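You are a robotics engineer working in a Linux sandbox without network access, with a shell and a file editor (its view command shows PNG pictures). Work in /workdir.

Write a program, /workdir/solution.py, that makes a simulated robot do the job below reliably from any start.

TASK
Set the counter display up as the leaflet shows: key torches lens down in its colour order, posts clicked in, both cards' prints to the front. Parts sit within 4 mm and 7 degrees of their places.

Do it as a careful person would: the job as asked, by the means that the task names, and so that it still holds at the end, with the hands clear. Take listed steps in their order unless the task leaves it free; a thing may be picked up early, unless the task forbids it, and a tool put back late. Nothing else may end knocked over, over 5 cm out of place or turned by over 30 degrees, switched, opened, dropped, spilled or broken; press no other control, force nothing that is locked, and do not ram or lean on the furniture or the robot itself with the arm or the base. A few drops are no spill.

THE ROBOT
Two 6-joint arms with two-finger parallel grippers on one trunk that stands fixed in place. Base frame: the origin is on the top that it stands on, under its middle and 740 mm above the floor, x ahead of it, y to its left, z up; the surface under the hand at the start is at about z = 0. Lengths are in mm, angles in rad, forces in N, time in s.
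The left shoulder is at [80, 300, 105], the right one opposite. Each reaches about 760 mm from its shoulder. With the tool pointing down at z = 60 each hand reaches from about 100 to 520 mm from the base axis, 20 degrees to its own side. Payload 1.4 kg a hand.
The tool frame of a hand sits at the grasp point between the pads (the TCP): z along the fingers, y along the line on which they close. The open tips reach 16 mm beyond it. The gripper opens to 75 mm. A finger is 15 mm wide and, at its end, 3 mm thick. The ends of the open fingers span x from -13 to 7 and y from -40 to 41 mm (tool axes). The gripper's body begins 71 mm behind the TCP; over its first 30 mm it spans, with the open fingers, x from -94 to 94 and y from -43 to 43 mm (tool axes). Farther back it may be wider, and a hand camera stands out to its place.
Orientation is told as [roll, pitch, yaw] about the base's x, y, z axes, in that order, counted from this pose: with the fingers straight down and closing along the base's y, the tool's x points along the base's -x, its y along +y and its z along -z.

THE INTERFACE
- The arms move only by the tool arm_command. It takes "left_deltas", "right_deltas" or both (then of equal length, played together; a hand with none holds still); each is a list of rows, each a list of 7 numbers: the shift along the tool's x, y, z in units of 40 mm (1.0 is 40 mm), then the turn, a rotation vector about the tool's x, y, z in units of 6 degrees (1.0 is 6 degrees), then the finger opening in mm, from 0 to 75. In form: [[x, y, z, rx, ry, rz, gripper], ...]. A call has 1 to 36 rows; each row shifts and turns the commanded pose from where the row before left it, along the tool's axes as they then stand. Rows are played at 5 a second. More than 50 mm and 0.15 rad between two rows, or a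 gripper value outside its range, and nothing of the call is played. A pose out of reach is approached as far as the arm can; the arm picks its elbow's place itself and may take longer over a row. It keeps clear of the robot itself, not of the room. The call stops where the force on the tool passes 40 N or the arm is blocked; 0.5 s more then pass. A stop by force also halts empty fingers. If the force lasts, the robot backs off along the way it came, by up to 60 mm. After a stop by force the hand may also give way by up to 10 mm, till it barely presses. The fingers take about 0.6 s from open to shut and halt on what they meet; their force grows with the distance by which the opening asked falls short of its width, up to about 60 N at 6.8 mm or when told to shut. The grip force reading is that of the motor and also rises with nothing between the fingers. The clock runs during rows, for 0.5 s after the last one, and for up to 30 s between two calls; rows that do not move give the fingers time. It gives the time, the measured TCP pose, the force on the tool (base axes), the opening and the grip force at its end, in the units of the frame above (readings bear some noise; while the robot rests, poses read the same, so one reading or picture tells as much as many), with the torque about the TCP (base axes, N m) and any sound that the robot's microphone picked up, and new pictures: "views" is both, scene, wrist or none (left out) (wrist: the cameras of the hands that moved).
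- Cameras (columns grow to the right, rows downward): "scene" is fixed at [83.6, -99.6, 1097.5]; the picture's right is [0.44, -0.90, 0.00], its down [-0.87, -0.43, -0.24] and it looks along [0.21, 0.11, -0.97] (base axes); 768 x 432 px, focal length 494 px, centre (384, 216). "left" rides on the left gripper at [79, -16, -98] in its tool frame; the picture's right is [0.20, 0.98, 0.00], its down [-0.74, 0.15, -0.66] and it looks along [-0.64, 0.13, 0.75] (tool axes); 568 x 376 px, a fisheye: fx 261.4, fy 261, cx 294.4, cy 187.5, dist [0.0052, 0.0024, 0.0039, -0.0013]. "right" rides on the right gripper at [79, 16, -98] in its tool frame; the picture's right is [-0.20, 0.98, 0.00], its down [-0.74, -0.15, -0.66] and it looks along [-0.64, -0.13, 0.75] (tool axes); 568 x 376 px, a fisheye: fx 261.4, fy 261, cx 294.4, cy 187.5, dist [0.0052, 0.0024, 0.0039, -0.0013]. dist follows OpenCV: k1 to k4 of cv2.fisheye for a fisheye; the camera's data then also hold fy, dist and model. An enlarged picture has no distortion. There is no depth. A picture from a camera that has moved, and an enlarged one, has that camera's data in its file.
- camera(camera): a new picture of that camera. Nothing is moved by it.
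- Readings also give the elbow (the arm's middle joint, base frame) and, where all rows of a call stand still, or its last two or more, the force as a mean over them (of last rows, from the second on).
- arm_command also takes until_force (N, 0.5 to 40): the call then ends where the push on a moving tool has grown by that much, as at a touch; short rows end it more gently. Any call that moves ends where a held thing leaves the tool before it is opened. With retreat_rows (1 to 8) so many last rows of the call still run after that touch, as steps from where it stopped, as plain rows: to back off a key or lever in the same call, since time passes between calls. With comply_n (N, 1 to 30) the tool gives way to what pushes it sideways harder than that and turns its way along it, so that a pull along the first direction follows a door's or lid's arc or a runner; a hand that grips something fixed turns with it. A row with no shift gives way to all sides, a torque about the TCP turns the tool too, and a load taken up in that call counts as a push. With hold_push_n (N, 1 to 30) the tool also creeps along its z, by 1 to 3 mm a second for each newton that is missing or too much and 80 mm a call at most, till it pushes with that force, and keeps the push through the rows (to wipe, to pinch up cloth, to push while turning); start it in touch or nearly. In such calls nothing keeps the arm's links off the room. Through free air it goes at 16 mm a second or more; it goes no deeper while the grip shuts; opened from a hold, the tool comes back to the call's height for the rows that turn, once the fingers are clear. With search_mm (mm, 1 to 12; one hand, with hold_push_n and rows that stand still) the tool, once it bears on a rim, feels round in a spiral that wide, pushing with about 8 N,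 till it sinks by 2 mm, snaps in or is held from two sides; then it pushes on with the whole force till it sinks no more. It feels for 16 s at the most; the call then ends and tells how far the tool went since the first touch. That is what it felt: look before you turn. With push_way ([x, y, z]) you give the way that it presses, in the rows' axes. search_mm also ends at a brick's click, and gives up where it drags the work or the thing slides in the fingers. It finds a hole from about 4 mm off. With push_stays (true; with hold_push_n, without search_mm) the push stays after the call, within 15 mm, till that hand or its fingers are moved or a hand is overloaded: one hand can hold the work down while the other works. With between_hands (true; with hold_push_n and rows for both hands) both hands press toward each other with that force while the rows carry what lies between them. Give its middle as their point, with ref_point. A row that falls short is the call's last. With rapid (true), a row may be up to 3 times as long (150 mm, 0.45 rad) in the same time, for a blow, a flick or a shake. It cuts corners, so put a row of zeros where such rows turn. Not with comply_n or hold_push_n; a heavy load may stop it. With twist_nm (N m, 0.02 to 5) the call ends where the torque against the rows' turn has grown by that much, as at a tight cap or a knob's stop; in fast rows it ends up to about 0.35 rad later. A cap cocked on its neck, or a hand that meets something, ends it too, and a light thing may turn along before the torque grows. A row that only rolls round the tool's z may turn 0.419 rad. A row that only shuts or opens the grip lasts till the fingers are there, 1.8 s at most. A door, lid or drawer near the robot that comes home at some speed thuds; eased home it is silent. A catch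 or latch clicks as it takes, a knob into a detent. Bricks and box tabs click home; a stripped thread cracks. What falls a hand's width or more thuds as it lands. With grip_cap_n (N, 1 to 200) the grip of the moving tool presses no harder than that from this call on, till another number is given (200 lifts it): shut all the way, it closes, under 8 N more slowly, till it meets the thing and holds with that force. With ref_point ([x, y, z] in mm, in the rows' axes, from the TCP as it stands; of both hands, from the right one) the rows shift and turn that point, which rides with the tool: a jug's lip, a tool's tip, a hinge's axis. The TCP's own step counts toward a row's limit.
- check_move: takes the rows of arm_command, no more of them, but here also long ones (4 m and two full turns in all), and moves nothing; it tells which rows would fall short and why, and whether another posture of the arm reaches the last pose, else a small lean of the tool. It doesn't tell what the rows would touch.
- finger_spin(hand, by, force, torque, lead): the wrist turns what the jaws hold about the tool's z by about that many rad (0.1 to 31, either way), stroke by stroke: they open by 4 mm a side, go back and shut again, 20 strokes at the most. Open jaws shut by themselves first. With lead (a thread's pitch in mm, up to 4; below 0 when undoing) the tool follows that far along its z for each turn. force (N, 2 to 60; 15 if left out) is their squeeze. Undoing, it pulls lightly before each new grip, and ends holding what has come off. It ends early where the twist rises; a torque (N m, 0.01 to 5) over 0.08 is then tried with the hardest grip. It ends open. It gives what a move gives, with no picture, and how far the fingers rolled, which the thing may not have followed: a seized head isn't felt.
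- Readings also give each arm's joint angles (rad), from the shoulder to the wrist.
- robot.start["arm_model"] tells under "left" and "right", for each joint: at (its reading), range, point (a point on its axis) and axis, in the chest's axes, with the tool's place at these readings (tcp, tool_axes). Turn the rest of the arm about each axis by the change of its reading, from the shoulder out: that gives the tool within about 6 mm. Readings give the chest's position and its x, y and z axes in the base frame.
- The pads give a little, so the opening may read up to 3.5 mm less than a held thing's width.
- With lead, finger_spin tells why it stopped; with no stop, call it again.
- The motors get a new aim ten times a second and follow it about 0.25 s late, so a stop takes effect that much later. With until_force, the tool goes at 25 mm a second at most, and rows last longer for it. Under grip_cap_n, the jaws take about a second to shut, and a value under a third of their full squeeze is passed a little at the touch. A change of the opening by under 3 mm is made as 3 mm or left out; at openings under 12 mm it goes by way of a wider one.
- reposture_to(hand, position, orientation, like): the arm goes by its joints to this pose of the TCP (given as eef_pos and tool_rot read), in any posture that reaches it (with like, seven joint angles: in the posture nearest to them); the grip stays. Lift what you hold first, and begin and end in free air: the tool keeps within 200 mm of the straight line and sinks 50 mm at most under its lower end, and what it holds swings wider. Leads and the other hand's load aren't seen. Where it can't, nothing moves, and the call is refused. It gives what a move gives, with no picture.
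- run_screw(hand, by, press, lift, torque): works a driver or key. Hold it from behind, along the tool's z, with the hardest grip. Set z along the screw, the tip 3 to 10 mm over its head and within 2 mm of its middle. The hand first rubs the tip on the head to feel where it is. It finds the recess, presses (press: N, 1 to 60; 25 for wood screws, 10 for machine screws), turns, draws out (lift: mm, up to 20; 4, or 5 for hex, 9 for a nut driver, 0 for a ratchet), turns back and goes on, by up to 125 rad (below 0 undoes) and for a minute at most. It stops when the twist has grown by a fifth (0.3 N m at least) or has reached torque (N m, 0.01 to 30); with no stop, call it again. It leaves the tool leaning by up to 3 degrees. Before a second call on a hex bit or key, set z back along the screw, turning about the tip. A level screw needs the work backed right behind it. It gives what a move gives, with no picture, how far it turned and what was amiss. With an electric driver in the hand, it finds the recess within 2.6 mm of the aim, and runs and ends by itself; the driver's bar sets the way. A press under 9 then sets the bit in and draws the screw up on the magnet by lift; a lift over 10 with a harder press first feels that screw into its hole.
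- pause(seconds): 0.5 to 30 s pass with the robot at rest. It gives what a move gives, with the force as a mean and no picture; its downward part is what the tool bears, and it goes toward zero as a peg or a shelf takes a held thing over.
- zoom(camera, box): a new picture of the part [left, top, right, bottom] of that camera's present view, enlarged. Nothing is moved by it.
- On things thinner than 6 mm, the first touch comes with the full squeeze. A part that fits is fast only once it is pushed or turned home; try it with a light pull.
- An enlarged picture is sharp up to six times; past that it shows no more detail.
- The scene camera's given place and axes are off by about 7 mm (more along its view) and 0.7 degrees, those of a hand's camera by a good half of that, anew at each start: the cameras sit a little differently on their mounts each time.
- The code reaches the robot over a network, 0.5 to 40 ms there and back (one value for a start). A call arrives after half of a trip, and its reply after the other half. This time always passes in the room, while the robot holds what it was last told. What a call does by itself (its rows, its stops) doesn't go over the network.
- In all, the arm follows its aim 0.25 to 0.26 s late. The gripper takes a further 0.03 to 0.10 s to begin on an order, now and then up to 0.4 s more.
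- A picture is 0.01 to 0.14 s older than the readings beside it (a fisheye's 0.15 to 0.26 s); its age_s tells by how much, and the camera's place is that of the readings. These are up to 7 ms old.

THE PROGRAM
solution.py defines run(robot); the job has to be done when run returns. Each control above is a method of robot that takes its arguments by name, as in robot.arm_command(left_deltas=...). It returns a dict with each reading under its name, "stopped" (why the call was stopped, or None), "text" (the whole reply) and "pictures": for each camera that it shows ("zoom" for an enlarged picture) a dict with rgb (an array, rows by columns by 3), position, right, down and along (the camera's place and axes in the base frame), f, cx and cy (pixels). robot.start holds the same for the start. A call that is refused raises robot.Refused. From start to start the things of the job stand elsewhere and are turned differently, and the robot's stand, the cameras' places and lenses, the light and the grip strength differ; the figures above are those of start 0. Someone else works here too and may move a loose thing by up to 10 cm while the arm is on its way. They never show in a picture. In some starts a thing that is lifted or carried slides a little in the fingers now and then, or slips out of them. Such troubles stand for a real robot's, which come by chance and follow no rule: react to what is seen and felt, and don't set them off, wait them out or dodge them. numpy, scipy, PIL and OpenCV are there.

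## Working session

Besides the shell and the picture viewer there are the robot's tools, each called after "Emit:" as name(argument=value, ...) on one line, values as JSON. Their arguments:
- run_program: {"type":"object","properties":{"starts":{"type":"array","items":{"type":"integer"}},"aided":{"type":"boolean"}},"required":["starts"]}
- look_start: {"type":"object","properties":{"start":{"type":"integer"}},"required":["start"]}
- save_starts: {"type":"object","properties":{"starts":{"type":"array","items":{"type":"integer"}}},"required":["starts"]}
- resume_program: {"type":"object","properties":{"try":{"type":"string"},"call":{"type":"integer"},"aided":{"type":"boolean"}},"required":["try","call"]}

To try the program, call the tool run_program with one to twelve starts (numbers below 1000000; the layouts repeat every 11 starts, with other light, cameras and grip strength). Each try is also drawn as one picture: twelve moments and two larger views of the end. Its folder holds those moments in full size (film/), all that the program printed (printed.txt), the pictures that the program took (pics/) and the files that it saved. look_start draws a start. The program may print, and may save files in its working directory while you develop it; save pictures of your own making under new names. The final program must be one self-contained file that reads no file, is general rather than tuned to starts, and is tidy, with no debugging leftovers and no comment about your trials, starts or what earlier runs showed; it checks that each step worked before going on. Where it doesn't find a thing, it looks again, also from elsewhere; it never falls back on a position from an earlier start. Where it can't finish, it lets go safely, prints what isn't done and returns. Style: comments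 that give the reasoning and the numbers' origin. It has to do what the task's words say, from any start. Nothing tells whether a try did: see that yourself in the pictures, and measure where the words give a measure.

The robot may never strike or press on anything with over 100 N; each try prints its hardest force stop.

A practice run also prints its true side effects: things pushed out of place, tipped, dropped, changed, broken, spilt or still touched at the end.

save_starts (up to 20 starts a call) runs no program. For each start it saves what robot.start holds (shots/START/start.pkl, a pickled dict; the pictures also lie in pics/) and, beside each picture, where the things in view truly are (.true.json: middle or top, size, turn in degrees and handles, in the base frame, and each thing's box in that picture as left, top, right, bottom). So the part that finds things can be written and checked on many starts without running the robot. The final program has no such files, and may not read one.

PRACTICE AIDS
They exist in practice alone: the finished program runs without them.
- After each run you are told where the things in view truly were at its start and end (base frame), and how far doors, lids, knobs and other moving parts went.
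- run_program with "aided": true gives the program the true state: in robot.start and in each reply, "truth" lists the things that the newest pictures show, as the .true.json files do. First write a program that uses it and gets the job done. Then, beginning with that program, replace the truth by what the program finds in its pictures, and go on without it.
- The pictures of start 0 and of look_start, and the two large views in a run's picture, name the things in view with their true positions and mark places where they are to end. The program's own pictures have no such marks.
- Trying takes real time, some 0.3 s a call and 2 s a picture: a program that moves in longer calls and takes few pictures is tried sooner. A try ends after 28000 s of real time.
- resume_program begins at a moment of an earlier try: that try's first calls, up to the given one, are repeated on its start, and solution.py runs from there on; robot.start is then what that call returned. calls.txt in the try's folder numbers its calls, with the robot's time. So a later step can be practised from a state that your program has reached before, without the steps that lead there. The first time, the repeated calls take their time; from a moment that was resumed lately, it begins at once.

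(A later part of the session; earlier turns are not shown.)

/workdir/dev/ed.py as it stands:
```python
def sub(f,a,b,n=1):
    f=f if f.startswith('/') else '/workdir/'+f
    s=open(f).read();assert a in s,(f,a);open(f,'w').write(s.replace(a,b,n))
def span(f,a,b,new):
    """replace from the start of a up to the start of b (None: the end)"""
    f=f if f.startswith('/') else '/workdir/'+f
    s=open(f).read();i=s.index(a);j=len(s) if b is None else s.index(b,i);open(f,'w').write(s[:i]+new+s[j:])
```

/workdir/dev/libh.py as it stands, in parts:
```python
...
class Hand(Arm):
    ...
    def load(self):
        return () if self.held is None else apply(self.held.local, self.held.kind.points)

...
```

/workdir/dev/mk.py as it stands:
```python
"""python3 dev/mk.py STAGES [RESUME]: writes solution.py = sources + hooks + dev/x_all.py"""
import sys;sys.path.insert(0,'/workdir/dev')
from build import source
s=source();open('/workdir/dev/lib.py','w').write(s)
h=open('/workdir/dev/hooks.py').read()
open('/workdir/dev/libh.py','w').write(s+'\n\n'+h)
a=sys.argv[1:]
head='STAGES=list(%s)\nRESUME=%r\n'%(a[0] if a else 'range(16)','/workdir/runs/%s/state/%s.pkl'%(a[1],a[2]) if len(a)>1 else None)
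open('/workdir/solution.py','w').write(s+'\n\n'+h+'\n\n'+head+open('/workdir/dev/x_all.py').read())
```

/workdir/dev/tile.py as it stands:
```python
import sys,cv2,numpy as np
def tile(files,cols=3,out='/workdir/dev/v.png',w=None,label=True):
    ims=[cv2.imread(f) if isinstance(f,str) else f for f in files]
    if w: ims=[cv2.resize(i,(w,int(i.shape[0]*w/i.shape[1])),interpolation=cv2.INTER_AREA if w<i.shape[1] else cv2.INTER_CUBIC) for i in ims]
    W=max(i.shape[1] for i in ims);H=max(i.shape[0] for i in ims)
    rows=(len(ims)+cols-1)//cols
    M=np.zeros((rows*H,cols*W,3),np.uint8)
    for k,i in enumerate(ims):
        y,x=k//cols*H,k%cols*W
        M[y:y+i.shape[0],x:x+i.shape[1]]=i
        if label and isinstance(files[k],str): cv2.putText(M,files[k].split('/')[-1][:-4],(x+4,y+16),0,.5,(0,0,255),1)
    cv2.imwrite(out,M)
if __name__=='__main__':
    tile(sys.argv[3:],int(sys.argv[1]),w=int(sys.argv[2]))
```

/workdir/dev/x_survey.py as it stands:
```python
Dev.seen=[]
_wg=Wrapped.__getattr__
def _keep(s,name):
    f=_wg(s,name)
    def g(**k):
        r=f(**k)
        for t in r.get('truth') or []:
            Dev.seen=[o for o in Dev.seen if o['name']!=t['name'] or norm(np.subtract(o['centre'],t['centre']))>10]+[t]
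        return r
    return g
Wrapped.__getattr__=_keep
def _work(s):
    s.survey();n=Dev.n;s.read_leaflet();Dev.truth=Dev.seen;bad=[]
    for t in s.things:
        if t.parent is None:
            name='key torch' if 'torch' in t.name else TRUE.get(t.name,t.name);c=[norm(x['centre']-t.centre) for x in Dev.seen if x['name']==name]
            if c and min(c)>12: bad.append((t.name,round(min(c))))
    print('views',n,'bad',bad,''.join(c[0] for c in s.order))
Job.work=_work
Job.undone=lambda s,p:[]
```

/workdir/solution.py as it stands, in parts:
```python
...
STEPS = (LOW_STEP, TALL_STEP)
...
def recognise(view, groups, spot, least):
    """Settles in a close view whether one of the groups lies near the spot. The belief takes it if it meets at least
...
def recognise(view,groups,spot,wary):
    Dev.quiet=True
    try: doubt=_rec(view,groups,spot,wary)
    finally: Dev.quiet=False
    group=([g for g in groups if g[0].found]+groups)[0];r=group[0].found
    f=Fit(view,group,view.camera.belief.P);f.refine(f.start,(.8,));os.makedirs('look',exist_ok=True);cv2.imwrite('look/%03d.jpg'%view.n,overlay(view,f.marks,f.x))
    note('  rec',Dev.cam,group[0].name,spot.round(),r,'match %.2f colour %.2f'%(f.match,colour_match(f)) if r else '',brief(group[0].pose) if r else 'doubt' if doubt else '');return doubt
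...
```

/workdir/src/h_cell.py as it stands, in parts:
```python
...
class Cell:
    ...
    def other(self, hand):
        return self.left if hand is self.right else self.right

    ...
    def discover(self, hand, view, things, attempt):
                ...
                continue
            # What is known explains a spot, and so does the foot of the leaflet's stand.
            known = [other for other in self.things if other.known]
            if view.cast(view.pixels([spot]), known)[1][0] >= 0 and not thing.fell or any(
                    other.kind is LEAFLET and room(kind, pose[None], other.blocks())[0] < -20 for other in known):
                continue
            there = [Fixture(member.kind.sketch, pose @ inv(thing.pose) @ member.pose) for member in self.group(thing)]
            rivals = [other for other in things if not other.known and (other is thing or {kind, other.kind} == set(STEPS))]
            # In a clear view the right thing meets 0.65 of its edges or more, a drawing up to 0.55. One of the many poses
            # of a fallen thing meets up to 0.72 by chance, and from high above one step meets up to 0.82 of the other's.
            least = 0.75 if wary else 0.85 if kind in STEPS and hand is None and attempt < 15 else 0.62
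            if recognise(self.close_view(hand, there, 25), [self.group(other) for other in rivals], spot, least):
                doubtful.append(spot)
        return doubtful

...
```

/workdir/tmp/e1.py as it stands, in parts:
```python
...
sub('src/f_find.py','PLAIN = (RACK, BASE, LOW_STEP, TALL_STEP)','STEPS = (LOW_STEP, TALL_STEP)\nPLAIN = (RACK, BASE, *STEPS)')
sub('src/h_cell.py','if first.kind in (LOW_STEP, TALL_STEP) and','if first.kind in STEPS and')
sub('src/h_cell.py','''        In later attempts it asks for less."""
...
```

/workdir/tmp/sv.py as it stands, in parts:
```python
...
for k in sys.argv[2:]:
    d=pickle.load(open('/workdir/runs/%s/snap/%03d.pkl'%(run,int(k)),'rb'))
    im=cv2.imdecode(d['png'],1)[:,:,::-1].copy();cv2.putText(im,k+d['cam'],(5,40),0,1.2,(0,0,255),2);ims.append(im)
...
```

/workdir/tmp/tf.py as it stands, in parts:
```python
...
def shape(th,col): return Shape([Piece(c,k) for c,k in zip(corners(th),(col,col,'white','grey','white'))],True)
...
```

```bash
cd /workdir; python3 - <<'E'
import sys;sys.path.insert(0,'/workdir/dev')
from ed import *
span('src/h_cell.py','            # In a clear view the right thing meets','            if recognise(','''            # In a clear view the right thing meets 0.65 of its edges or more, a drawing up to 0.55, and one of the many poses
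            # of a fallen thing up to 0.72 by chance. From high above one step passes for the other, so a hand has to look.
            least = 1 if hand is None and {other.kind for other in rivals} == set(STEPS) else 0.75 if wary else 0.62
''')
E
python3 dev/mk.py; cat dev/x_survey.py >> solution.py; python3 -c "import runpy;runpy.run_path('solution.py')"; cat src/d_parts.py
```

```text
# ----------------------------------------------------------------------------
# The parts. All sizes were measured by fitting these shapes to close pictures. Each has its origin in the
# middle of its underside, x to the right and y to the back as it stands in the display.
# ----------------------------------------------------------------------------
COLOURS = {"table": (135, 155, 168), "navy": (70, 76, 100), "black": (62, 62, 60), "white": (215, 212, 200),
           "grey": (135, 135, 133), "red": (200, 55, 50), "yellow": (220, 178, 45), "green": (70, 170, 80),
           "purple": (150, 95, 190), "blue": (45, 75, 150), "print": (175, 172, 160)}
TORCH_COLOURS = ("red", "yellow", "green", "purple")
HALF_TURN = turn(z=np.pi)
BASE_TOP, RACK_TOP, POST_LENGTH, GROOVE_FOOT, CUP_DEPTH, CAP_DEPTH = 10.0, 6.0, 155.0, 85.0, 15.0, 8.0
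CUPS = (-72, -24, 24, 72)
LEAFLET_LEAN = turn(x=-31.2 * DEG)
LEAFLET_DISCS = apply(LEAFLET_LEAN, [(x, 0, z) for z in (55.1, 31.3) for x in (66, 89.2, 112.4, 135.2)])


def plate(hx, hy, radius, top, y=0.0):
    arc = radius * np.array([(np.cos(a) - 1, np.sin(a) - 1) for a in np.linspace(0, np.pi / 2, 5)]) + [hx, hy]
    return [(sx * u, y + sy * v, z) for u, v in arc for sx, sy, z in box((1, -1), (1, -1), (0, top))]


def wall(thickness, foot, top, lead):
    """The section of a wall round a seat, from the inside out, with its chamfered lead-in."""
    return [(0, foot), (thickness, foot), (thickness, top), (lead, top), (0, top - 1.15 * lead)]


def collar(x, y, hx, hy, section):
    """Four walls round a seat with the inner half sizes hx and hy."""
    outer = section[1][0]
    return ([[(x + e * (hx + outer), y + s * (hy + u), z) for u, z in section for e in (1, -1)] for s in (1, -1)]
            + [[(x + s * (hx + u), y + e * hy, z) for u, z in section for e in (1, -1)] for s in (1, -1)])


def cup(x, foot, sides=20):
    # The polygon is a little wider than the circle, so that it has the same mean radius.
    angles, wider = np.linspace(0, 2 * np.pi, sides + 1), 1 + (np.pi / sides) ** 2 / 3
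    return [[(x + wider * (13.63 + u) * np.cos(a), wider * (13.63 + u) * np.sin(a), z)
             for u, z in wall(3.37, foot, foot + CUP_DEPTH, 1.6) for a in pair] for pair in zip(angles, angles[1:])]


def oval(hx, front, back, z, power=2.0, sides=20):
    """A level section; a power over 2 makes it squarer than an ellipse."""
    angles = np.arange(sides) * 2 * np.pi / sides
    c, s = np.cos(angles), np.sin(angles)
    r = (np.abs(c) ** power + np.abs(s) ** power) ** (-1 / power)
    return np.c_[hx * r * c, (back + front) / 2 + (back - front) / 2 * r * s, np.full(sides, z)]


def painted(solids, colour):
    return [Piece(corners, colour) for corners in solids]


def outline_of(blocks, colour):
    """A rough shape from blocks."""
    return Shape([Piece(apply(T, np.array(plate(hx, hy, r, 2 * hz)) - [0, 0, hz]), colour) for T, (hx, hy, hz, r) in blocks])


def pinches(at, closing, approach, width, depth, leans, cost=0.0, room=8.0):
    """Grasps (tool pose, width, opening, cost) that take a spot depth mm behind the fingertips.

    A positive lean tilts the hand toward its camera. The finger is a wedge whose middle runs 20 degrees off
    the tool's z, so a lean near that centres it on the spot and gives the camera its best view."""
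    pad = shift(*(-FINGER_BACK * depth - (1, 0, TIP)))
    return [(from_axes(sign * np.array(closing), approach, np.array(at, float)) @ turn(y=-lean * DEG) @ pad,
             width, min(width + 2 * room, 75), cost + ((lean - 15) / (35 if lean > 15 else 25)) ** 2)
            for sign in (1, -1) for lean in leans]


def level(angle):
    return np.array([np.cos(angle * DEG), np.sin(angle * DEG), 0])


def lying(shape, *turns):
    """The poses in which a shape rests on the table after these turns."""
    return [moved(T, -Z * apply(T, shape.corners)[:, 2].min()) for T in turns]


class Kind:
    """One sort of part: how it looks, what room it takes, how it rests and how it may be taken."""

    def __init__(self, name, shape, blocks, rests=(np.eye(4),), grasps=(), squeeze=25, twins=(np.eye(4),), signs=None,
                 flats=None, makeshifts=(), slants=()):
        self.name, self.shape, self.blocks, self.rests = name, shape, blocks, list(rests)
        # If flats is given, it is steady enough to be set in only with the pads closing along that axis.
        self.grasps, self.squeeze, self.twins, self.flats = list(grasps), squeeze, twins, flats
        # Further grasps, which serve only to get it out of an awkward place.
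        self.makeshifts = list(makeshifts)
        # Further poses in which it may end after a fall, leaning on something or standing on an edge.
        self.slants = lying(shape, *slants)
        # It is sought by the colours in signs and by a rough shape. It most likely rests in the first way.
        self.oddness = [0.0] + [0.2 if T[2, 2] ** 2 > 0.9 else 0.1 for T in rests[1:]]
        self.yaws = (0, 360)
        colour = shape.pieces[0].colour
        self.signs = signs or (("white", "grey") if colour in ("white", "grey") else (colour,))
        self.sketch = shape if len(shape.pieces) < 12 else outline_of(blocks, colour)
        # Points along the blocks' edges, for the room that it needs while it is carried.
        points = []
        for T, size in blocks:
            for k in range(3):
                spans = [(-h, h) for h in size[:3]]
                spans[k] = np.linspace(-size[k], size[k], 2 + int(size[k] / 15))
                points.append(apply(T, box(*spans)))
        self.points = np.unique(np.vstack(points).round(3), axis=0)


LEANS = (-45, -30, -15, 0, 12, 24, 36, 48, 60)
ON_SIDES = (turn(x=np.pi / 2), turn(x=-np.pi / 2))
BOTH_WAYS = (np.eye(4), HALF_TURN)


def base_kind():
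    solids = [plate(116, 72, 6, BASE_TOP)] + collar(0, -63.2, 40.6, 2, wall(3.7, BASE_TOP, 19.6, 1.5))
    blocks = [block((-116, 116), (-72, 72), (0, BASE_TOP), 6), block((-44.3, 44.3), (-68.9, -57.5), (0, 19.6))]
    for y in (20.9, -29.1):
        solids += collar(0, y, 96.65, 20.63, wall(3.2, BASE_TOP, 14.7, 1.2))
    for x in (-100, 100):
        solids += collar(x, 59.05, 9.2, 7.2, wall(3.6, BASE_TOP, 30, 1.5))
        blocks += [block((x - 12.8, x + 12.8), (48.2, 69.9), (0, 30)), block((0.966 * x, x), (-53, 44.7), (0, 14.7))]
    blocks += [block((-100, 100), ys, (0, 14.7)) for ys in ((-53, -49.7), (-8.5, 0.3), (41.5, 44.7))]
    # It is too wide for the hand; the two ribs between its pockets run over its centre of mass.
    grasps = pinches((0, -4.1, 13.4), Y, -Z, 8.8, 1.5, (0, 8, 16), room=9)
    return Kind("base", Shape(painted(solids, "navy")), blocks, grasps=grasps, squeeze=60)


def step_kind(name, height):
    deck = height - CUP_DEPTH
    shape = Shape(painted([box((-96, 96), (-20, 20), (0, deck))] + [p for x in CUPS for p in cup(x, deck)], "white"))
    blocks = [block((-96, 96), (-20, 20), (0, deck))] + [block((x - 17, x + 17), (-17, 17), (deck, height), 17) for x in CUPS]
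    grasps = pinches((0, 0, max(deck - 10, 5)), Y, -Z, 40, 8 if deck > 15 else 1.5, LEANS, room=6)
    for x, angle in itertools.product(CUPS[1:3], range(0, 180, 30)):
        grasps += pinches((x, 0, height - 5), level(angle), -Z, 34, 6, LEANS, 0.5 + deck / 30, room=4.5)
    for side in (Y, -Y):  # for a step that lies on its side
        grasps += pinches((0, 0, deck / 2) + 8 * side, Z, -side, deck, 8, LEANS, 2, room=6)
    grasps += pinches((0, 0, deck / 2), Y, Z, 40, 8, LEANS, 2, room=6)
    # At the end of its reach the hand leans far outward, for which only the rim of a cup leaves room.
    rims = [grasp for x, angle in itertools.product(CUPS, range(0, 180, 30))
            for grasp in pinches((x, 0, height - 3), level(angle), -Z, 34, 3, (-45, -30, -15, 24, 36, 48), 3 + abs(x) / 30, room=4)]
    return Kind(name, shape, blocks, lying(shape, np.eye(4), *ON_SIDES, turn(x=np.pi)), grasps, 35, BOTH_WAYS, makeshifts=rims)


def torch_kind(colour):
    """Its z runs from the lens to the tail, and its white crank lies toward -y."""
    head = [oval(r, -r, r, z) for r, z in ((12.9, 0), (12.65, 7), (12.3, 14), (10.35, 22))]
    body = [oval(*s, 2.2) for s in ((9.6, -10, 10.5, 22), (9.7, -13.8, 14.6, 26), (10.6, -15.2, 17, 31), (11.6, -15.6, 17.9, 38),
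                                    (11.4, -15.8, 17.7, 45), (10.45, -15.1, 16.5, 51), (8.85, -12, 14.1, 56),
                                    (6.7, -8.1, 10.7, 59.5), (3.3, -1.8, 5.8, 62.4))]
    rim = oval(6.6, -19.2, 18.3, 0, 3.4)[:, :2]
    crank = [(k * x - 0.4 - 0.02 * z, y, 40.5 + m * z) for x, z in rim
             for k, y, m in ((1, -13.4, 1), (0.86, -17.2 + 1.6 * max(0, z / 18.5) ** 2 - 0.02 * z, 0.9))]
    lens = [Piece(np.vstack([oval(r, -r, r, z) for z in (front, 1)]), name) for r, front, name in ((10.4, -0.04, "grey"), (8.95, -0.08, "white"))]
    shape = Shape(painted([np.vstack(head), np.vstack(body)], colour) + [Piece(crank, "white")] + lens, True)
    blocks = [block((-12.8, 12.8), (-12.8, 12.8), (0, 23), 12.8), block((-11.5, 11.5), (-15, 18), (25, 56), 10.5),
              block((-7, 7), (-10, 13), (56, 62.5), 6), block((-5, 5), (-18, -12), (22, 50), 3), block((-4, 4), (-16.4, -12), (50, 59), 2)]
    # It lies on its head's rim and its body, rolled 15 degrees toward the crank.
    rests = [shift(z=12.8) @ turn(y=93 * DEG) @ turn(z=roll * DEG) for roll in (165, 15)] + [np.eye(4)]
    # The flats of the body are for setting it in; the head is for picking it up. Neither touches the crank or
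    # the switch beside the neck.
    grasps = [(T, w, o, cost + 3 * (T[1, 0] > 0)) for T, w, o, cost in pinches((0, 0, 42), X, -Z, 23, 10, (0, 15, 25, 35, 50))]
    for angle in (-30, -15, 0, 15, 30, 150, 165, 180, 195, 210):
        grasps += pinches((0, 0, 8), level(angle + 90), -level(angle), 25.3, 7.5, LEANS)
    # Close to an arm's foot the camera may bar these; then it is drawn out by its round belly or by its two ends.
    makeshifts = []
    for angle in (-15, 0, 15, 165, 180, 195):
        makeshifts += pinches((0, 1, 31.2), Z, -level(angle), 62.4, 3, LEANS, 4)
        for skew, width, cost in ((0, 35, 2.5), (-0.6, 38, 5), (0.6, 38, 5)):
            makeshifts += pinches((0, 0, 42), unit(level(angle + 90) + skew * Z), -level(angle), width, 4, LEANS, cost)
    return Kind(colour + " torch", shape, blocks, rests, grasps, 20, flats=X, makeshifts=makeshifts)


def post_kind():
    top = POST_LENGTH
    lips = [[(x * hx, s * y, z) for x in (1, -1) for hx, y, z in (
        (9, 2.1, GROOVE_FOOT), (9, 7, GROOVE_FOOT), (9, 7, top - 3), (9, 2.1, top - 3), (8, 6, top), (8, 3.65, top))] for s in (1, -1)]
    web = [(x * hx, s * 2.1, z) for x in (1, -1) for s in (1, -1) for hx, z in ((3.1, GROOVE_FOOT), (3.1, top - 3.2), (1.55, top))]
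    shape = Shape(painted([box((-9, 9), (-7, 7), (0, GROOVE_FOOT)), web] + lips, "white"))
    grasps, makeshifts = [], []
    for closing, across, width in ((X, Y, 18), (Y, X, 14)):
        # From a lean of 36 degrees on, the post's foot is out of the camera's view.
        for leans, cost in ((LEANS[:6], 0), (LEANS[6:] + (75,), 1.5)):
            grasps += pinches((0, 0, top - 16), closing, -Z, width, 10, leans, cost)
        for side in (across, -across):
            grasps += pinches((0, 0, 85), closing, side, width, 3.5, LEANS, 2)
            # A fallen post may lie close to other things, which leave only its upper edges or one end free.
            for z, depth in itertools.product((12, 35, 60, 85, 105, 125, 145), (2, -3)):
                makeshifts += pinches((0, 0, z), closing, side, width, depth, (-36, -15, 0, 15, 36), 3 + abs(z - 75) / 15 - depth / 3)
    return Kind("post", shape, [block((-9, 9), (-7, 7), (0, top))],
                lying(shape, np.eye(4), ON_SIDES[0], turn(y=np.pi / 2)), grasps, 40, BOTH_WAYS,
                makeshifts=makeshifts, slants=[spin(axis, angle * DEG) for axis in (0, 1) for angle in (-65, -35, 35, 65)])


def card_kind(name, hx, height, prints):
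    """A card with the patches of its print, (colour, corners), on the side toward -y."""
    face = [(s * x, z) for s in (1, -1) for x, z in ((hx - 2.5, 0), (hx, 4), (hx, height))]
    pieces = [Piece([(x, y, z) for x, z in face for y in (-1.5, 1.5)], "white")]
    pieces += [Piece([(x, y, z) for x, z in corners for y in (-1.52 - 0.01 * k, -1.4)], colour)
               for k, (colour, corners) in enumerate(prints)]
    shape = Shape(pieces)
    depth = height / 10
    grasps = pinches((0, 0, height - depth), Y, -Z, 3, depth, range(-60, 61, 10), room=7)
    for x in (-0.45 * hx, 0.45 * hx):  # off the middle it is less steady, but two hands can hold it at once
        grasps += pinches((x, 0, height - depth), Y, -Z, 3, depth, range(-60, 61, 15), 4, room=7)
    # A fallen card is taken by its faces wherever it stands free, or else gently by its long edges.
    makeshifts = [grasp for side in (X, -X) for grasp in pinches(height / 2 * Z - (hx - 5) * side, Y, side, 3, 5, LEANS, 4, room=7)]
    for x in hx * np.linspace(-0.8, 0.8, 5):
        for z, side in ((4, Z), (height - 4, -Z)):
            makeshifts += pinches((x, 0, z), Y, side, 3, 4, range(-60, 61, 20), 4 + abs(x) / 15, room=7)
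        # The second of these ends over the card; from there the fingers go down as far as they can.
        for side, (depth, cost) in itertools.product((Y, -Y), ((4, 6), (-5, 10))):
            makeshifts += pinches((x, 0, height / 2), Z, side, height, depth, (-30, -15, 0, 15, 30), cost + abs(x) / 15, room=6)
    return Kind(name, shape, [block((-hx, hx), (-1.5, 1.5), (0, height))], lying(shape, *ON_SIDES), grasps, 20,
                signs=["white", "grey"] + [colour for colour, _ in prints], flats=Y, makeshifts=makeshifts,
                slants=[turn(x=angle * DEG) for angle in range(0, 360, 30) if angle % 180 != 90])


def cap_kind():
    shape = Shape([Piece([(a * x, b * y, z) for a in (1, -1) for b in (1, -1)
                          for x, y, z in ((12, 10, 0), (12, 10, 13), (8, 6, 16))], "navy")])
    grasps = []
    for closing, across, width in ((X, Y, 24), (Y, X, 20)):
        grasps += pinches((0, 0, 8), closing, -Z, width, 4, range(-45, 226, 15))
        for side in (4, -4):  # for a cap that lies close to something
            grasps += pinches(8 * Z + side * across, closing, -Z, width, 4, (-36, -24, -12, 12), 3)
    # At the end of its reach the hand may be able to lean only about a diagonal.
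    corners = [grasp for x in (12, -12) for grasp in pinches((0, 0, 8), unit(np.array([x, 10, 0])), -Z, 30, 4, LEANS, 5)]
    rests = lying(shape, np.eye(4), ON_SIDES[0], turn(y=np.pi / 2), turn(x=np.pi))
    return Kind("cap", shape, [block((-12, 12), (-10, 10), (0, 16))], rests, grasps, 20, BOTH_WAYS, makeshifts=corners)


def rack_kind():
    """The holder in which the posts and cards stand at first; its origin is under the price card."""
    solids, blocks = [plate(124, 44, 3, RACK_TOP, 26)], [block((-124, 124), (-18, 70), (0, RACK_TOP))]
    grasps = []
    for x, y, hx, hy, top in ((-100, 0, 9.8, 7.8, 26), (100, 0, 9.8, 7.8, 26), (0, 0, 40.8, 2.1, 16), (0, 52, 97.2, 2.1, 20)):
        solids += collar(x, y, hx, hy, wall(3.2, RACK_TOP, top, 1.2))
        blocks.append(block((x - hx - 3.2, x + hx + 3.2), (y - hy - 3.2, y + hy + 3.2), (0, top)))
        if x:
            grasps += pinches((x, 0, 18), X, -Z, 26, 6, LEANS) + pinches((x, 0, 18), Y, -Z, 22, 6, LEANS)
    return Kind("rack", Shape(painted(solids, "grey")), blocks, grasps=grasps, squeeze=60, signs=("white", "grey", "blue", "yellow"))


def patch(xs, zs):
    return list(itertools.product(xs, zs))


def leaflet_kind():
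    """A leaning board. Its panel "FROM ABOVE" is a dark frame round two pale strips, with a disc for each torch."""
    def sheet(xs, zs, layer, colour):
        return Piece(apply(LEAFLET_LEAN, box(xs, (-0.05 * layer, 1), zs)), colour)

    panel = [sheet((45.4, 155.7), (10.3, 78.8), 1, "navy")] + [sheet((55, 146), zs, 2, "print") for zs in ((22.5, 40), (46.5, 64))]
    kind = Kind("leaflet", Shape([sheet((-211.5, 211.5), (0, 300), 0, "white")] + panel),
                placed(LEAFLET_LEAN, [block((-214, 214), (-2, 150), (0, 303))]), signs=("navy", "black") + TORCH_COLOURS)
    kind.sketch = Shape([sheet((33, 168), (2, 86), 0, "white")] + panel)
    kind.yaws = (-130, -49)  # it faces the robot
    return kind


BASE, RACK, POST, CAP, LEAFLET = base_kind(), rack_kind(), post_kind(), cap_kind(), leaflet_kind()
LOW_STEP, TALL_STEP = step_kind("low step", 23), step_kind("tall step", 47)
TORCHES = {colour: torch_kind(colour) for colour in TORCH_COLOURS}
HEADER = card_kind("header card", 96.5, 60, [("blue", patch((-96, 96), (4.5, 59.5))), ("white", oval(13.6, 16.4, 43.6, 0)[:, :2] - (76.9, 0)),
                                             ("white", patch((-70, -57), (21.5, 38.5))),
                                             ("yellow", patch([-57], (23.2, 36.8)) + patch([96], (4.5, 59.5)))])
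PRICE = card_kind("price card", 40, 34, [("red", patch((-39.4, 39.4), (4.5, 33.3))), ("white", np.array(plate(23.9, 9.5, 6.5, 0, 21.8))[:, :2])])
FINGER_SHAPES = [Shape(painted([finger_points(pair, 100) * [1, side, 1] for pair in zip(FINGER[:, 0], FINGER[1:, 0])], "black"))
                 for side in (1, -1)]
WRIST_SHAPE = outline_of([block(*PALM), block((-77, -11), (-33, 33), (-166, -100), 33)], "black")
CAMERA_SHAPES = {side: Shape(painted([box((68, 108), (y - 18, y + 18), (-132, -92)),
                                      np.vstack([box([75], (y - 9, y + 9), (-128, -108)), box([-15], (-9, 9), (-135, -110))])], "black"))
                 for side, y in (("left", -16), ("right", 16))}
# The pole between the arms leans back to a joint and carries a head; triangulated from the scene pictures.
POLE_SHAPE = Shape(painted([box((-45, 45), (-45, 45), (0, 95)), box((-165, -60), (-70, 70), (635, 715))] + [
    np.vstack([box((x - 24, x + 24), (-24, 24), [z]) for x, z in ends]) for ends in (((0, 95), (-155, 546)), ((-155, 546), (-150, 680)))], "navy"))
LINK_SHAPES = {k: Shape([Piece(np.vstack([box(*[(v - 0.9 * r, v + 0.9 * r) for v in ball]) for *ball, r in balls]), "black")])
               for k, balls in LINK_BALLS.items()}
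```

Emit:
run_program(starts=[84,73,117,88,91,92,96,97], aided=true)

```text
start 84: the program ran to its end; ended at 86 s after 79 calls; force stops 0; side effects: none; picture: runs/035_start84/film.png
truly, at the start (base frame, mm): display base middle [270.0, -238.0, 15.0], turned -92.0 degrees; low step middle [29.0, -484.0, 12.0], turned -54.0 degrees; key torch middle [421.0, -8.0, 11.0], turned 89.0 degrees; key torch middle [123.0, -103.0, 11.0], turned 96.0 degrees; key torch middle [422.0, 186.0, 11.0], turned 89.0 degrees; key torch middle [127.0, 22.0, 11.0], turned 112.0 degrees; tall step middle [275.0, -489.0, 24.0], turned -68.0 degrees; key torch middle [240.0, 1.0, 11.0], turned 89.0 degrees; key torch middle [328.0, 139.0, 11.0], turned 46.0 degrees; key torch middle [165.0, 196.0, 11.0], turned 96.0 degrees; key torch middle [327.0, -55.0, 11.0], turned 54.0 degrees; post cap middle [437.0, 74.0, 8.0], turned 68.0 degrees; post cap middle [451.0, -163.0, 8.0], turned 35.0 degrees; header card middle [480.0, -438.0, 36.0], turned -116.0 degrees; price card middle [432.0, -414.0, 23.0], turned -116.0 degrees; display post middle [478.0, -326.0, 84.0], turned -116.0 degrees
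truly, at the end (base frame, mm): display base middle [270.0, -238.0, 15.0], turned -92.0 degrees; low step middle [29.0, -484.0, 12.0], turned -54.0 degrees; key torch middle [421.0, -8.0, 11.0], turned 89.0 degrees; key torch middle [123.0, -103.0, 11.0], turned 96.0 degrees; key torch middle [422.0, 186.0, 11.0], turned 89.0 degrees; key torch middle [127.0, 22.0, 11.0], turned 112.0 degrees; tall step middle [275.0, -489.0, 24.0], turned -68.0 degrees; key torch middle [240.0, 1.0, 11.0], turned 89.0 degrees; key torch middle [328.0, 139.0, 11.0], turned 46.0 degrees; key torch middle [327.0, -55.0, 11.0], turned 54.0 degrees; post cap middle [437.0, 74.0, 8.0], turned 68.0 degrees; post cap middle [451.0, -163.0, 8.0], turned 35.0 degrees; header card middle [480.0, -438.0, 36.0], turned -116.0 degrees; price card middle [432.0, -414.0, 23.0], turned -116.0 degrees; display post middle [478.0, -326.0, 84.0], turned -116.0 degrees; display post middle [390.0, -505.0, 84.0], turned -116.0 degrees
views 57 bad [] gpryrygp
The display is set up.
real 196 s; misses

start 73: the program ran to its end; ended at 132 s after 100 calls; force stops 0; side effects: none; picture: runs/035_start73/film.png
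truly, at the start (base frame, mm): display base middle [270.0, -238.0, 15.0], turned -92.0 degrees; low step middle [29.0, -484.0, 12.0], turned -54.0 degrees; key torch middle [421.0, -8.0, 11.0], turned 89.0 degrees; key torch middle [123.0, -103.0, 11.0], turned 96.0 degrees; key torch middle [422.0, 186.0, 11.0], turned 89.0 degrees; key torch middle [127.0, 22.0, 11.0], turned 112.0 degrees; tall step middle [275.0, -489.0, 24.0], turned -68.0 degrees; key torch middle [240.0, 1.0, 11.0], turned 89.0 degrees; key torch middle [328.0, 139.0, 11.0], turned 46.0 degrees; key torch middle [165.0, 196.0, 11.0], turned 96.0 degrees; key torch middle [327.0, -55.0, 11.0], turned 54.0 degrees; post cap middle [437.0, 74.0, 8.0], turned 68.0 degrees; post cap middle [451.0, -163.0, 8.0], turned 35.0 degrees; header card middle [480.0, -438.0, 36.0], turned -116.0 degrees; price card middle [432.0, -414.0, 23.0], turned -116.0 degrees; display post middle [477.0, -326.0, 84.0], turned -116.0 degrees
truly, at the end (base frame, mm): display base middle [270.0, -238.0, 15.0], turned -92.0 degrees; low step middle [29.0, -484.0, 12.0], turned -54.0 degrees; key torch middle [421.0, -8.0, 11.0], turned 89.0 degrees; key torch middle [123.0, -103.0, 11.0], turned 96.0 degrees; key torch middle [422.0, 186.0, 11.0], turned 89.0 degrees; key torch middle [127.0, 22.0, 11.0], turned 112.0 degrees; tall step middle [275.0, -489.0, 24.0], turned -68.0 degrees; key torch middle [240.0, 1.0, 11.0], turned 89.0 degrees; key torch middle [328.0, 139.0, 11.0], turned 46.0 degrees; key torch middle [165.0, 196.0, 11.0], turned 96.0 degrees; key torch middle [327.0, -55.0, 11.0], turned 54.0 degrees; post cap middle [437.0, 74.0, 8.0], turned 68.0 degrees; post cap middle [451.0, -163.0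, 8.0], turned 35.0 degrees; header card middle [480.0, -438.0, 36.0], turned -116.0 degrees; price card middle [432.0, -414.0, 23.0], turned -116.0 degrees; display post middle [478.0, -326.0, 84.0], turned -116.0 degrees
views 75 bad [] gpryrygp
The display is set up.
real 302 s; misses

start 117: the program ran to its end; ended at 152 s after 122 calls; force stops 0; side effects: none; picture: runs/035_start117/film.png
truly, at the start (base frame, mm): display base middle [270.0, -238.0, 15.0], turned -92.0 degrees; low step middle [29.0, -484.0, 12.0], turned -54.0 degrees; key torch middle [421.0, -8.0, 11.0], turned 89.0 degrees; key torch middle [123.0, -103.0, 11.0], turned 96.0 degrees; key torch middle [422.0, 186.0, 11.0], turned 89.0 degrees; key torch middle [127.0, 22.0, 11.0], turned 112.0 degrees; tall step middle [275.0, -489.0, 24.0], turned -68.0 degrees; key torch middle [240.0, 1.0, 11.0], turned 89.0 degrees; key torch middle [328.0, 139.0, 11.0], turned 46.0 degrees; key torch middle [165.0, 196.0, 11.0], turned 96.0 degrees; key torch middle [327.0, -55.0, 11.0], turned 54.0 degrees; post cap middle [437.0, 74.0, 8.0], turned 68.0 degrees; post cap middle [451.0, -163.0, 8.0], turned 35.0 degrees; header card middle [480.0, -437.0, 36.0], turned -116.0 degrees; price card middle [433.0, -414.0, 23.0], turned -116.0 degrees; display post middle [478.0, -325.0, 84.0], turned -116.0 degrees
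truly, at the end (base frame, mm): display base middle [270.0, -238.0, 15.0], turned -92.0 degrees; low step middle [29.0, -484.0, 12.0], turned -54.0 degrees; key torch middle [421.0, -8.0, 11.0], turned 89.0 degrees; key torch middle [123.0, -103.0, 11.0], turned 96.0 degrees; key torch middle [422.0, 186.0, 11.0], turned 89.0 degrees; tall step middle [275.0, -489.0, 24.0], turned -68.0 degrees; key torch middle [240.0, 1.0, 11.0], turned 89.0 degrees; key torch middle [328.0, 139.0, 11.0], turned 46.0 degrees; key torch middle [165.0, 196.0, 11.0], turned 96.0 degrees; key torch middle [327.0, -55.0, 11.0], turned 54.0 degrees; post cap middle [437.0, 74.0, 8.0], turned 68.0 degrees; post cap middle [451.0, -163.0, 8.0], turned 35.0 degrees; header card middle [480.0, -438.0, 36.0], turned -116.0 degrees; price card middle [433.0, -415.0, 23.0], turned -116.0 degrees; display post middle [478.0, -325.0, 84.0], turned -116.0 degrees; display post middle [389.0, -504.0, 84.0], turned -116.0 degrees
views 86 bad [] gpryrygp
The display is set up.
real 308 s; misses

start 88: the program ran to its end; ended at 121 s after 92 calls; force stops 0; side effects: none; picture: runs/035_start88/film.png
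truly, at the start (base frame, mm): display base middle [355.0, -84.0, 15.0], turned 93.0 degrees; low step middle [602.0, -240.0, 12.0], turned 94.0 degrees; key torch middle [373.0, 182.0, 11.0], turned 66.0 degrees; key torch middle [186.0, 28.0, 11.0], turned 61.0 degrees; key torch middle [480.0, 201.0, 11.0], turned 98.0 degrees; key torch middle [259.0, 244.0, 11.0], turned 87.0 degrees; tall step middle [206.0, -347.0, 24.0], turned -81.0 degrees; key torch middle [262.0, 103.0, 11.0], turned 89.0 degrees; key torch middle [394.0, 289.0, 11.0], turned 69.0 degrees; key torch middle [233.0, 332.0, 11.0], turned 88.0 degrees; key torch middle [408.0, 95.0, 11.0], turned 95.0 degrees; post cap middle [479.0, -34.0, 8.0], turned -23.0 degrees; post cap middle [181.0, 134.0, 8.0], turned -72.0 degrees; header card middle [466.0, -356.0, 36.0], turned -82.0 degrees; price card middle [415.0, -363.0, 23.0], turned -82.0 degrees; display post middle [401.0, -264.0, 84.0], turned -82.0 degrees
truly, at the end (base frame, mm): display base middle [355.0, -84.0, 15.0], turned 93.0 degrees; low step middle [602.0, -240.0, 12.0], turned 94.0 degrees; key torch middle [373.0, 182.0, 11.0], turned 66.0 degrees; key torch middle [186.0, 28.0, 11.0], turned 61.0 degrees; key torch middle [480.0, 201.0, 11.0], turned 98.0 degrees; key torch middle [259.0, 244.0, 11.0], turned 87.0 degrees; tall step middle [206.0, -347.0, 24.0], turned -81.0 degrees; key torch middle [262.0, 103.0, 11.0], turned 89.0 degrees; key torch middle [394.0, 289.0, 11.0], turned 69.0 degrees; key torch middle [233.0, 332.0, 11.0], turned 88.0 degrees; key torch middle [408.0, 95.0, 11.0], turned 95.0 degrees; post cap middle [479.0, -34.0, 8.0], turned -23.0 degrees; post cap middle [181.0, 134.0, 8.0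], turned -72.0 degrees; header card middle [466.0, -356.0, 36.0], turned -82.0 degrees; price card middle [415.0, -363.0, 23.0], turned -82.0 degrees; display post middle [401.0, -264.0, 84.0], turned -82.0 degrees
views 68 bad [] gpryrygp
The display is set up.
real 282 s; misses

start 91: the program ran to its end; ended at 118 s after 92 calls; force stops 0; side effects: none; picture: runs/035_start91/film.png
truly, at the start (base frame, mm): display base middle [278.0, -273.0, 15.0], turned -54.0 degrees; low step middle [569.0, -508.0, 12.0], turned 91.0 degrees; key torch middle [384.0, -24.0, 11.0], turned 74.0 degrees; key torch middle [284.0, -87.0, 11.0], turned 84.0 degrees; key torch middle [469.0, 136.0, 11.0], turned 32.0 degrees; key torch middle [164.0, 26.0, 11.0], turned 69.0 degrees; tall step middle [171.0, -471.0, 24.0], turned -178.0 degrees; key torch middle [283.0, 18.0, 11.0], turned 61.0 degrees; key torch middle [469.0, -29.0, 11.0], turned 89.0 degrees; key torch middle [335.0, 132.0, 11.0], turned 47.0 degrees; key torch middle [406.0, -95.0, 11.0], turned 84.0 degrees; post cap middle [100.0, -105.0, 8.0], turned 120.0 degrees; post cap middle [483.0, -137.0, 8.0], turned -82.0 degrees; header card middle [463.0, -568.0, 36.0], turned -94.0 degrees; price card middle [411.0, -564.0, 23.0], turned -94.0 degrees; display post middle [418.0, -465.0, 84.0], turned -94.0 degrees
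truly, at the end (base frame, mm): display base middle [278.0, -273.0, 15.0], turned -54.0 degrees; low step middle [569.0, -508.0, 12.0], turned 91.0 degrees; key torch middle [384.0, -24.0, 11.0], turned 74.0 degrees; key torch middle [284.0, -87.0, 11.0], turned 84.0 degrees; key torch middle [469.0, 136.0, 11.0], turned 32.0 degrees; key torch middle [164.0, 26.0, 11.0], turned 69.0 degrees; tall step middle [171.0, -471.0, 24.0], turned -178.0 degrees; key torch middle [283.0, 18.0, 11.0], turned 61.0 degrees; key torch middle [469.0, -29.0, 11.0], turned 89.0 degrees; key torch middle [335.0, 132.0, 11.0], turned 47.0 degrees; key torch middle [406.0, -95.0, 11.0], turned 84.0 degrees; post cap middle [100.0, -105.0, 8.0], turned 120.0 degrees; post cap middle [483.0, -137.0, 8.0], turned -82.0 degrees; header card middle [463.0, -568.0, 36.0], turned -94.0 degrees; price card middle [411.0, -564.0, 23.0], turned -94.0 degrees; display post middle [418.0, -465.0, 84.0], turned -94.0 degrees
views 66 bad [] gpryrygp
The display is set up.
real 265 s; misses

start 92: the program ran to its end; ended at 181 s after 119 calls; force stops 0; side effects: none; picture: runs/035_start92/film.png
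truly, at the start (base frame, mm): display base middle [182.0, 107.0, 15.0], turned 83.0 degrees; low step middle [261.0, -107.0, 12.0], turned -20.0 degrees; key torch middle [406.0, 386.0, 11.0], turned 75.0 degrees; key torch middle [382.0, 200.0, 11.0], turned 82.0 degrees; key torch middle [401.0, 516.0, 11.0], turned 63.0 degrees; key torch middle [194.0, 345.0, 11.0], turned 71.0 degrees; tall step middle [398.0, 60.0, 24.0], turned -158.0 degrees; key torch middle [287.0, 396.0, 11.0], turned 92.0 degrees; key torch middle [385.0, 448.0, 11.0], turned 81.0 degrees; key torch middle [206.0, 487.0, 11.0], turned 75.0 degrees; key torch middle [403.0, 316.0, 11.0], turned 59.0 degrees; post cap middle [572.0, 38.0, 8.0], turned 120.0 degrees; post cap middle [233.0, 570.0, 8.0], turned 64.0 degrees; header card middle [489.0, -168.0, 36.0], turned -90.0 degrees; price card middle [437.0, -169.0, 23.0], turned -90.0 degrees; display post middle [437.0, -69.0, 84.0], turned -90.0 degrees
truly, at the end (base frame, mm): display base middle [182.0, 107.0, 15.0], turned 83.0 degrees; low step middle [261.0, -107.0, 12.0], turned -20.0 degrees; key torch middle [406.0, 386.0, 11.0], turned 75.0 degrees; key torch middle [382.0, 200.0, 11.0], turned 82.0 degrees; key torch middle [401.0, 516.0, 11.0], turned 63.0 degrees; key torch middle [194.0, 345.0, 11.0], turned 71.0 degrees; tall step middle [398.0, 60.0, 24.0], turned -158.0 degrees; key torch middle [287.0, 396.0, 11.0], turned 92.0 degrees; key torch middle [385.0, 448.0, 11.0], turned 81.0 degrees; key torch middle [206.0, 487.0, 11.0], turned 75.0 degrees; key torch middle [403.0, 316.0, 11.0], turned 59.0 degrees; post cap middle [572.0, 38.0, 8.0], turned 120.0 degrees; post cap middle [233.0, 570.0, 8.0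], turned 64.0 degrees; header card middle [489.0, -168.0, 36.0], turned -90.0 degrees; price card middle [437.0, -169.0, 23.0], turned -90.0 degrees; display post middle [437.0, -69.0, 84.0], turned -90.0 degrees
views 93 bad [] gpryrygp
The display is set up.
real 381 s; misses

start 96: the program ran to its end; ended at 111 s after 89 calls; force stops 0; side effects: none; picture: runs/035_start96/film.png
truly, at the start (base frame, mm): display base middle [288.0, -79.0, 15.0], turned 169.0 degrees; low step middle [171.0, -371.0, 12.0], turned -87.0 degrees; key torch middle [361.0, 180.0, 11.0], turned 81.0 degrees; key torch middle [122.0, 70.0, 11.0], turned 46.0 degrees; key torch middle [324.0, 327.0, 11.0], turned 65.0 degrees; key torch middle [163.0, 242.0, 11.0], turned 75.0 degrees; tall step middle [244.0, -401.0, 24.0], turned 88.0 degrees; key torch middle [229.0, 96.0, 11.0], turned 97.0 degrees; key torch middle [443.0, 155.0, 11.0], turned 82.0 degrees; key torch middle [226.0, 346.0, 11.0], turned 59.0 degrees; key torch middle [318.0, 58.0, 11.0], turned 95.0 degrees; post cap middle [384.0, 255.0, 8.0], turned 169.0 degrees; post cap middle [426.0, 62.0, 8.0], turned 149.0 degrees; header card middle [421.0, -399.0, 36.0], turned -114.0 degrees; price card middle [373.0, -378.0, 23.0], turned -114.0 degrees; display post middle [414.0, -286.0, 84.0], turned -114.0 degrees
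truly, at the end (base frame, mm): display base middle [288.0, -79.0, 15.0], turned 169.0 degrees; low step middle [171.0, -371.0, 12.0], turned -87.0 degrees; key torch middle [361.0, 180.0, 11.0], turned 81.0 degrees; key torch middle [122.0, 70.0, 11.0], turned 46.0 degrees; key torch middle [324.0, 327.0, 11.0], turned 65.0 degrees; key torch middle [163.0, 242.0, 11.0], turned 75.0 degrees; tall step middle [244.0, -401.0, 24.0], turned 88.0 degrees; key torch middle [229.0, 96.0, 11.0], turned 97.0 degrees; key torch middle [443.0, 155.0, 11.0], turned 82.0 degrees; key torch middle [226.0, 346.0, 11.0], turned 59.0 degrees; key torch middle [318.0, 58.0, 11.0], turned 95.0 degrees; post cap middle [384.0, 255.0, 8.0], turned 169.0 degrees; post cap middle [426.0, 62.0, 8.0], turned 149.0 degrees; header card middle [421.0, -399.0, 36.0], turned -114.0 degrees; price card middle [373.0, -378.0, 23.0], turned -114.0 degrees; display post middle [414.0, -286.0, 84.0], turned -114.0 degrees
views 68 bad [] gpryrygp
The display is set up.
real 274 s; misses

start 97: the program ran to its end; ended at 231 s after 165 calls; force stops 0; side effects: none; picture: runs/035_start97/film.png
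truly, at the start (base frame, mm): display base middle [385.0, 217.0, 15.0], turned -85.0 degrees; low step middle [140.0, 146.0, 12.0], turned -152.0 degrees; key torch middle [380.0, 482.0, 11.0], turned 66.0 degrees; key torch middle [240.0, 392.0, 11.0], turned 104.0 degrees; key torch middle [409.0, 624.0, 11.0], turned 107.0 degrees; key torch middle [277.0, 543.0, 11.0], turned 80.0 degrees; tall step middle [239.0, -143.0, 24.0], turned -40.0 degrees; key torch middle [238.0, 472.0, 11.0], turned 96.0 degrees; key torch middle [380.0, 548.0, 11.0], turned 79.0 degrees; key torch middle [309.0, 652.0, 11.0], turned 91.0 degrees; key torch middle [363.0, 409.0, 11.0], turned 86.0 degrees; post cap middle [209.0, 313.0, 8.0], turned 92.0 degrees; post cap middle [220.0, 607.0, 8.0], turned 128.0 degrees; header card middle [521.0, -47.0, 36.0], turned -70.0 degrees; price card middle [472.0, -65.0, 23.0], turned -70.0 degrees; display post middle [437.0, 29.0, 84.0], turned -70.0 degrees
truly, at the end (base frame, mm): display base middle [385.0, 217.0, 15.0], turned -85.0 degrees; low step middle [140.0, 146.0, 12.0], turned -152.0 degrees; key torch middle [380.0, 482.0, 11.0], turned 66.0 degrees; key torch middle [240.0, 392.0, 11.0], turned 104.0 degrees; key torch middle [409.0, 624.0, 11.0], turned 107.0 degrees; key torch middle [277.0, 543.0, 11.0], turned 80.0 degrees; tall step middle [239.0, -143.0, 24.0], turned -40.0 degrees; key torch middle [238.0, 472.0, 11.0], turned 96.0 degrees; key torch middle [380.0, 548.0, 11.0], turned 79.0 degrees; key torch middle [309.0, 652.0, 11.0], turned 91.0 degrees; key torch middle [363.0, 409.0, 11.0], turned 86.0 degrees; post cap middle [209.0, 313.0, 8.0], turned 92.0 degrees; post cap middle [220.0, 607.0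, 8.0], turned 128.0 degrees; header card middle [521.0, -47.0, 36.0], turned -70.0 degrees; price card middle [472.0, -65.0, 23.0], turned -70.0 degrees; display post middle [437.0, 29.0, 84.0], turned -70.0 degrees
views 123 bad [('red torch', 12), ('purple torch', 13), ('red torch', 13), ('green torch', 13), ('purple torch', 12), ('cap', 12)] gpryrygp
The display is set up.
real 409 s; misses
```

```bash
cd /workdir; grep "rec \|lose\|look_over\|UNSEEN" runs/035_start97/log.txt | cut -c1-130 | head -70; echo; grep "rec \|lose\|look_over\|UNSEEN" runs/035_start92/log.txt | cut -c1-130 | tail -n +12 | head -30
```

```text
[4 c11 32s]   rec scene rack [499. -65.  13.] True match 0.82 colour 0.69 (467 -75 0 | -0 -0 -69)
[5 c12 35s]   rec scene base [383. 196.  15.] True match 0.86 colour 0.97 (380 209 -0 | -0 -0 -85)
[6 c13 40s]   rec scene tall step [ 239. -160.   24.] False  doubt
[7 c14 43s]   rec scene tall step [141. 131.  12.] False  doubt
[8 c15 49s]   rec scene tall step [ 255. -160.   12.] False  doubt
[9 c16 53s]   rec scene tall step [131. 122.  24.] False  doubt
[10 c17 60s]   rec scene tall step [ 465. -479.   12.] False  
[11 c18 69s]   rec scene tall step [ 460. -480.   24.] False  
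[13 c20 80s]   rec scene leaflet [518. 317.  37.] True match 0.77 colour 0.52 (502 419 -0 | 0 -0 -95)
[14 c21 83s]   rec scene cap [203. 303.   8.] True match 0.94 colour 0.90 (203 304 -0 | -0 -0 92)
[15 c22 89s]   rec scene tall step [ 235. -152.   24.] False  doubt
[16 c23 92s]   rec scene tall step [139. 138.  12.] False  doubt
[17 c24 98s]   rec scene tall step [ 241. -151.   12.] False  doubt
[18 c25 102s]   rec scene tall step [129. 128.  24.] False  doubt
[19 c26 103s]   rec scene cap [  5. -61.  10.] False  
[20 c27 105s]   rec scene yellow torch [236. 385.  11.] True match 0.96 colour 0.50 (206 370 13 | 101 -75 104)
[21 c28 114s]   rec scene tall step [ 456. -479.   12.] False  
[23 c30 119s]   rec scene tall step [142. 139.  12.] False  doubt
[24 c31 124s]   rec scene tall step [119. 124.  24.] False  doubt
[26 c33 135s]   rec scene tall step [ 234. -152.   24.] False  doubt
[27 c34 138s]   rec scene tall step [138. 138.  12.] False  doubt
[28 c35 146s]   rec scene tall step [ 250. -152.   12.] False  doubt
[29 c36 150s]   rec scene tall step [128. 128.  24.] False  doubt
[30 c37 159s]   rec scene tall step [ 463. -482.   12.] False  
[31 c38 171s]   rec scene tall step [ 455. -479.   24.] False  
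[33 c40 183s]   rec scene tall step [ 234. -152.   24.] False  doubt
[34 c41 187s]   rec scene tall step [139. 138.  12.] False  doubt
[35 c42 191s]   rec scene tall step [ 241. -151.   11.] False  doubt
[36 c43 194s]   rec scene tall step [129. 128.  24.] False  doubt
[37 c44 195s]   rec scene cap [  3. -61.  10.] False  
[38 c45 204s]   rec scene tall step [ 456. -479.   12.] False  
[40 c47 212s]   rec scene tall step [142. 139.  11.] False  doubt
[41 c48 215s]   rec scene tall step [119. 124.  24.] False  doubt
[42 c49 218s]   rec scene cap [ 80. 272.   8.] False  
[44 c52 230s]   rec right cap [232. 778.   8.] False  
[45 c53 233s]   rec right tall step [ 236. -117.   12.] True match 0.87 colour 0.92 (227 -142 -0 | -0 -0 139)
[46 c54 236s]   rec right purple torch [298. 715.  11.] False  
[47 c55 239s]   rec right low step [133. 183.  12.] True match 0.86 colour 0.41 (132 145 0 | 0 -0 27)
[49 c58 246s]   rec scene cap [ 200. -161.    8.] False  
[50 c59 248s]   rec scene cap [  7. -62.  10.] False  
[52 c61 251s]   rec scene cap [  5. -63.  12.] False  
[54 c63 255s]   rec scene cap [ 81. 272.   8.] False  
[58 c68 267s]   rec right cap [208. 592.   8.] True match 0.92 colour 0.60 (209 608 -0 | -0 -0 130)
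[59 c69 269s]   rec right yellow torch [353. 414.  11.] True match 0.99 colour 0.46 (321 402 13 | 101 -75 86)
[60 c70 271s]   rec right green torch [225. 467.  11.] True match 0.97 colour 0.61 (197 458 13 | 101 -75 96)
[61 c71 273s]   rec right red torch [367. 483.  11.] True match 0.94 colour 0.57 (340 491 13 | 101 -75 65)
[62 c72 275s]   rec right purple torch [372. 543.  11.] True match 0.95 colour 0.65 (337 545 13 | 101 -75 80)
[63 c73 278s]   rec right purple torch [268. 538.  11.] True match 0.91 colour 0.56 (235 539 13 | 101 -75 81)
[86 c109 338s]   rec right red torch [297. 656.  11.] True match 0.98 colour 0.63 (266 644 13 | 101 -75 92)
[99 c128 365s]   rec left green torch [395. 620.  11.] True match 0.98 colour 0.52 (369 605 13 | 101 -75 108)
[111 c144 385s] > look_over
[123 c159 401s] > look_over
[123 c159 401s] > look_over

[16 c23 108s]   rec scene red torch [204. 481.  11.] True match 0.95 colour 0.82 (174 485 13 | 101 -75 76)
[17 c24 110s]   rec scene purple torch [192. 340.  11.] True match 0.96 colour 0.90 (162 347 13 | 101 -75 71)
[18 c25 113s]   rec scene purple torch [383. 440.  11.] True match 0.94 colour 0.88 (353 443 13 | 101 -75 81)
[19 c26 115s]   rec scene green torch [286. 390.  11.] True match 0.97 colour 0.90 (257 385 13 | 101 -75 93)
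[20 c27 118s]   rec scene tall step [400.  53.  24.] False  doubt
[21 c28 120s]   rec scene yellow torch [402. 308.  11.] True match 0.93 colour 0.67 (373 323 13 | 101 -75 59)
[22 c29 122s]   rec scene green torch [401. 510.  11.] True match 0.93 colour 0.79 (370 521 13 | 101 -75 63)
[23 c30 124s]   rec scene red torch [405. 380.  11.] True match 0.95 colour 0.82 (375 385 13 | 101 -75 75)
[24 c31 131s]   rec scene tall step [412.  57.  11.] False  doubt
[25 c32 139s]   rec scene tall step [ 266. -122.   11.] False  doubt
[27 c34 152s]   rec scene tall step [399.  57.  24.] False  doubt
[28 c35 158s]   rec scene tall step [411.  61.  12.] False  doubt
[29 c36 162s]   rec scene tall step [438.  51.  24.] False  doubt
[30 c37 173s]   rec scene tall step [ 268. -112.   12.] False  doubt
[31 c38 181s]   rec scene tall step [449.  37.  11.] False  doubt
[33 c41 194s]   rec scene tall step [399.  55.  24.] False  doubt
[34 c42 200s]   rec scene tall step [417.  52.  11.] False  doubt
[35 c43 207s]   rec scene tall step [ 484. -130.   11.] False  
[36 c44 215s]   rec scene tall step [ 486. -132.   24.] False  
[38 c46 225s]   rec scene rack [ 287. -577.   13.] False  
[39 c47 232s]   rec scene tall step [400.  55.  24.] False  doubt
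[40 c48 236s]   rec scene tall step [418.  52.  11.] False  doubt
[41 c49 243s]   rec scene tall step [ 512. -165.   12.] False  
[42 c50 249s]   rec scene tall step [ 493. -135.   23.] False  
[44 c52 257s]   rec scene rack [397.  42.  13.] False  
[45 c53 261s]   rec scene tall step [399.  55.  23.] False  doubt
[46 c54 266s]   rec scene tall step [417.  52.  12.] False  doubt
[49 c58 278s]   rec left rack [ 638. -570.   13.] False  
[50 c59 283s]   rec left tall step [397.  58.  24.] True match 0.91 colour 0.97 (395 60 0 | -0 -0 23)
[51 c60 286s]   rec left low step [ 266. -115.   11.] True match 0.94 colour 0.94 (258 -108 0 | 0 0 160)
```

```bash
cd /workdir; cat > tmp/sw.py <<'E'
import sys,pickle,cv2,numpy as np,glob
sys.path.insert(0,'/workdir/dev')
from tile import tile
run=sys.argv[1];ims=[]
for k in range(int(sys.argv[2]),int(sys.argv[3])):
    d=pickle.load(open('/workdir/runs/%s/snap/%03d.pkl'%(run,int(k)),'rb'));p=d['picture']
    im=cv2.imdecode(d['png'],1)[:,:,::-1].copy()
    if d['cam']!='scene' and im.shape[1]/p['f']>1.5:
        cv2.putText(im,str(k)+d['cam'],(5,40),0,1.2,(0,0,255),2);ims.append(im)
tile(ims,4,w=380)
E
python3 tmp/sw.py 035_start97 40 100
```

```text
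(no output)
```

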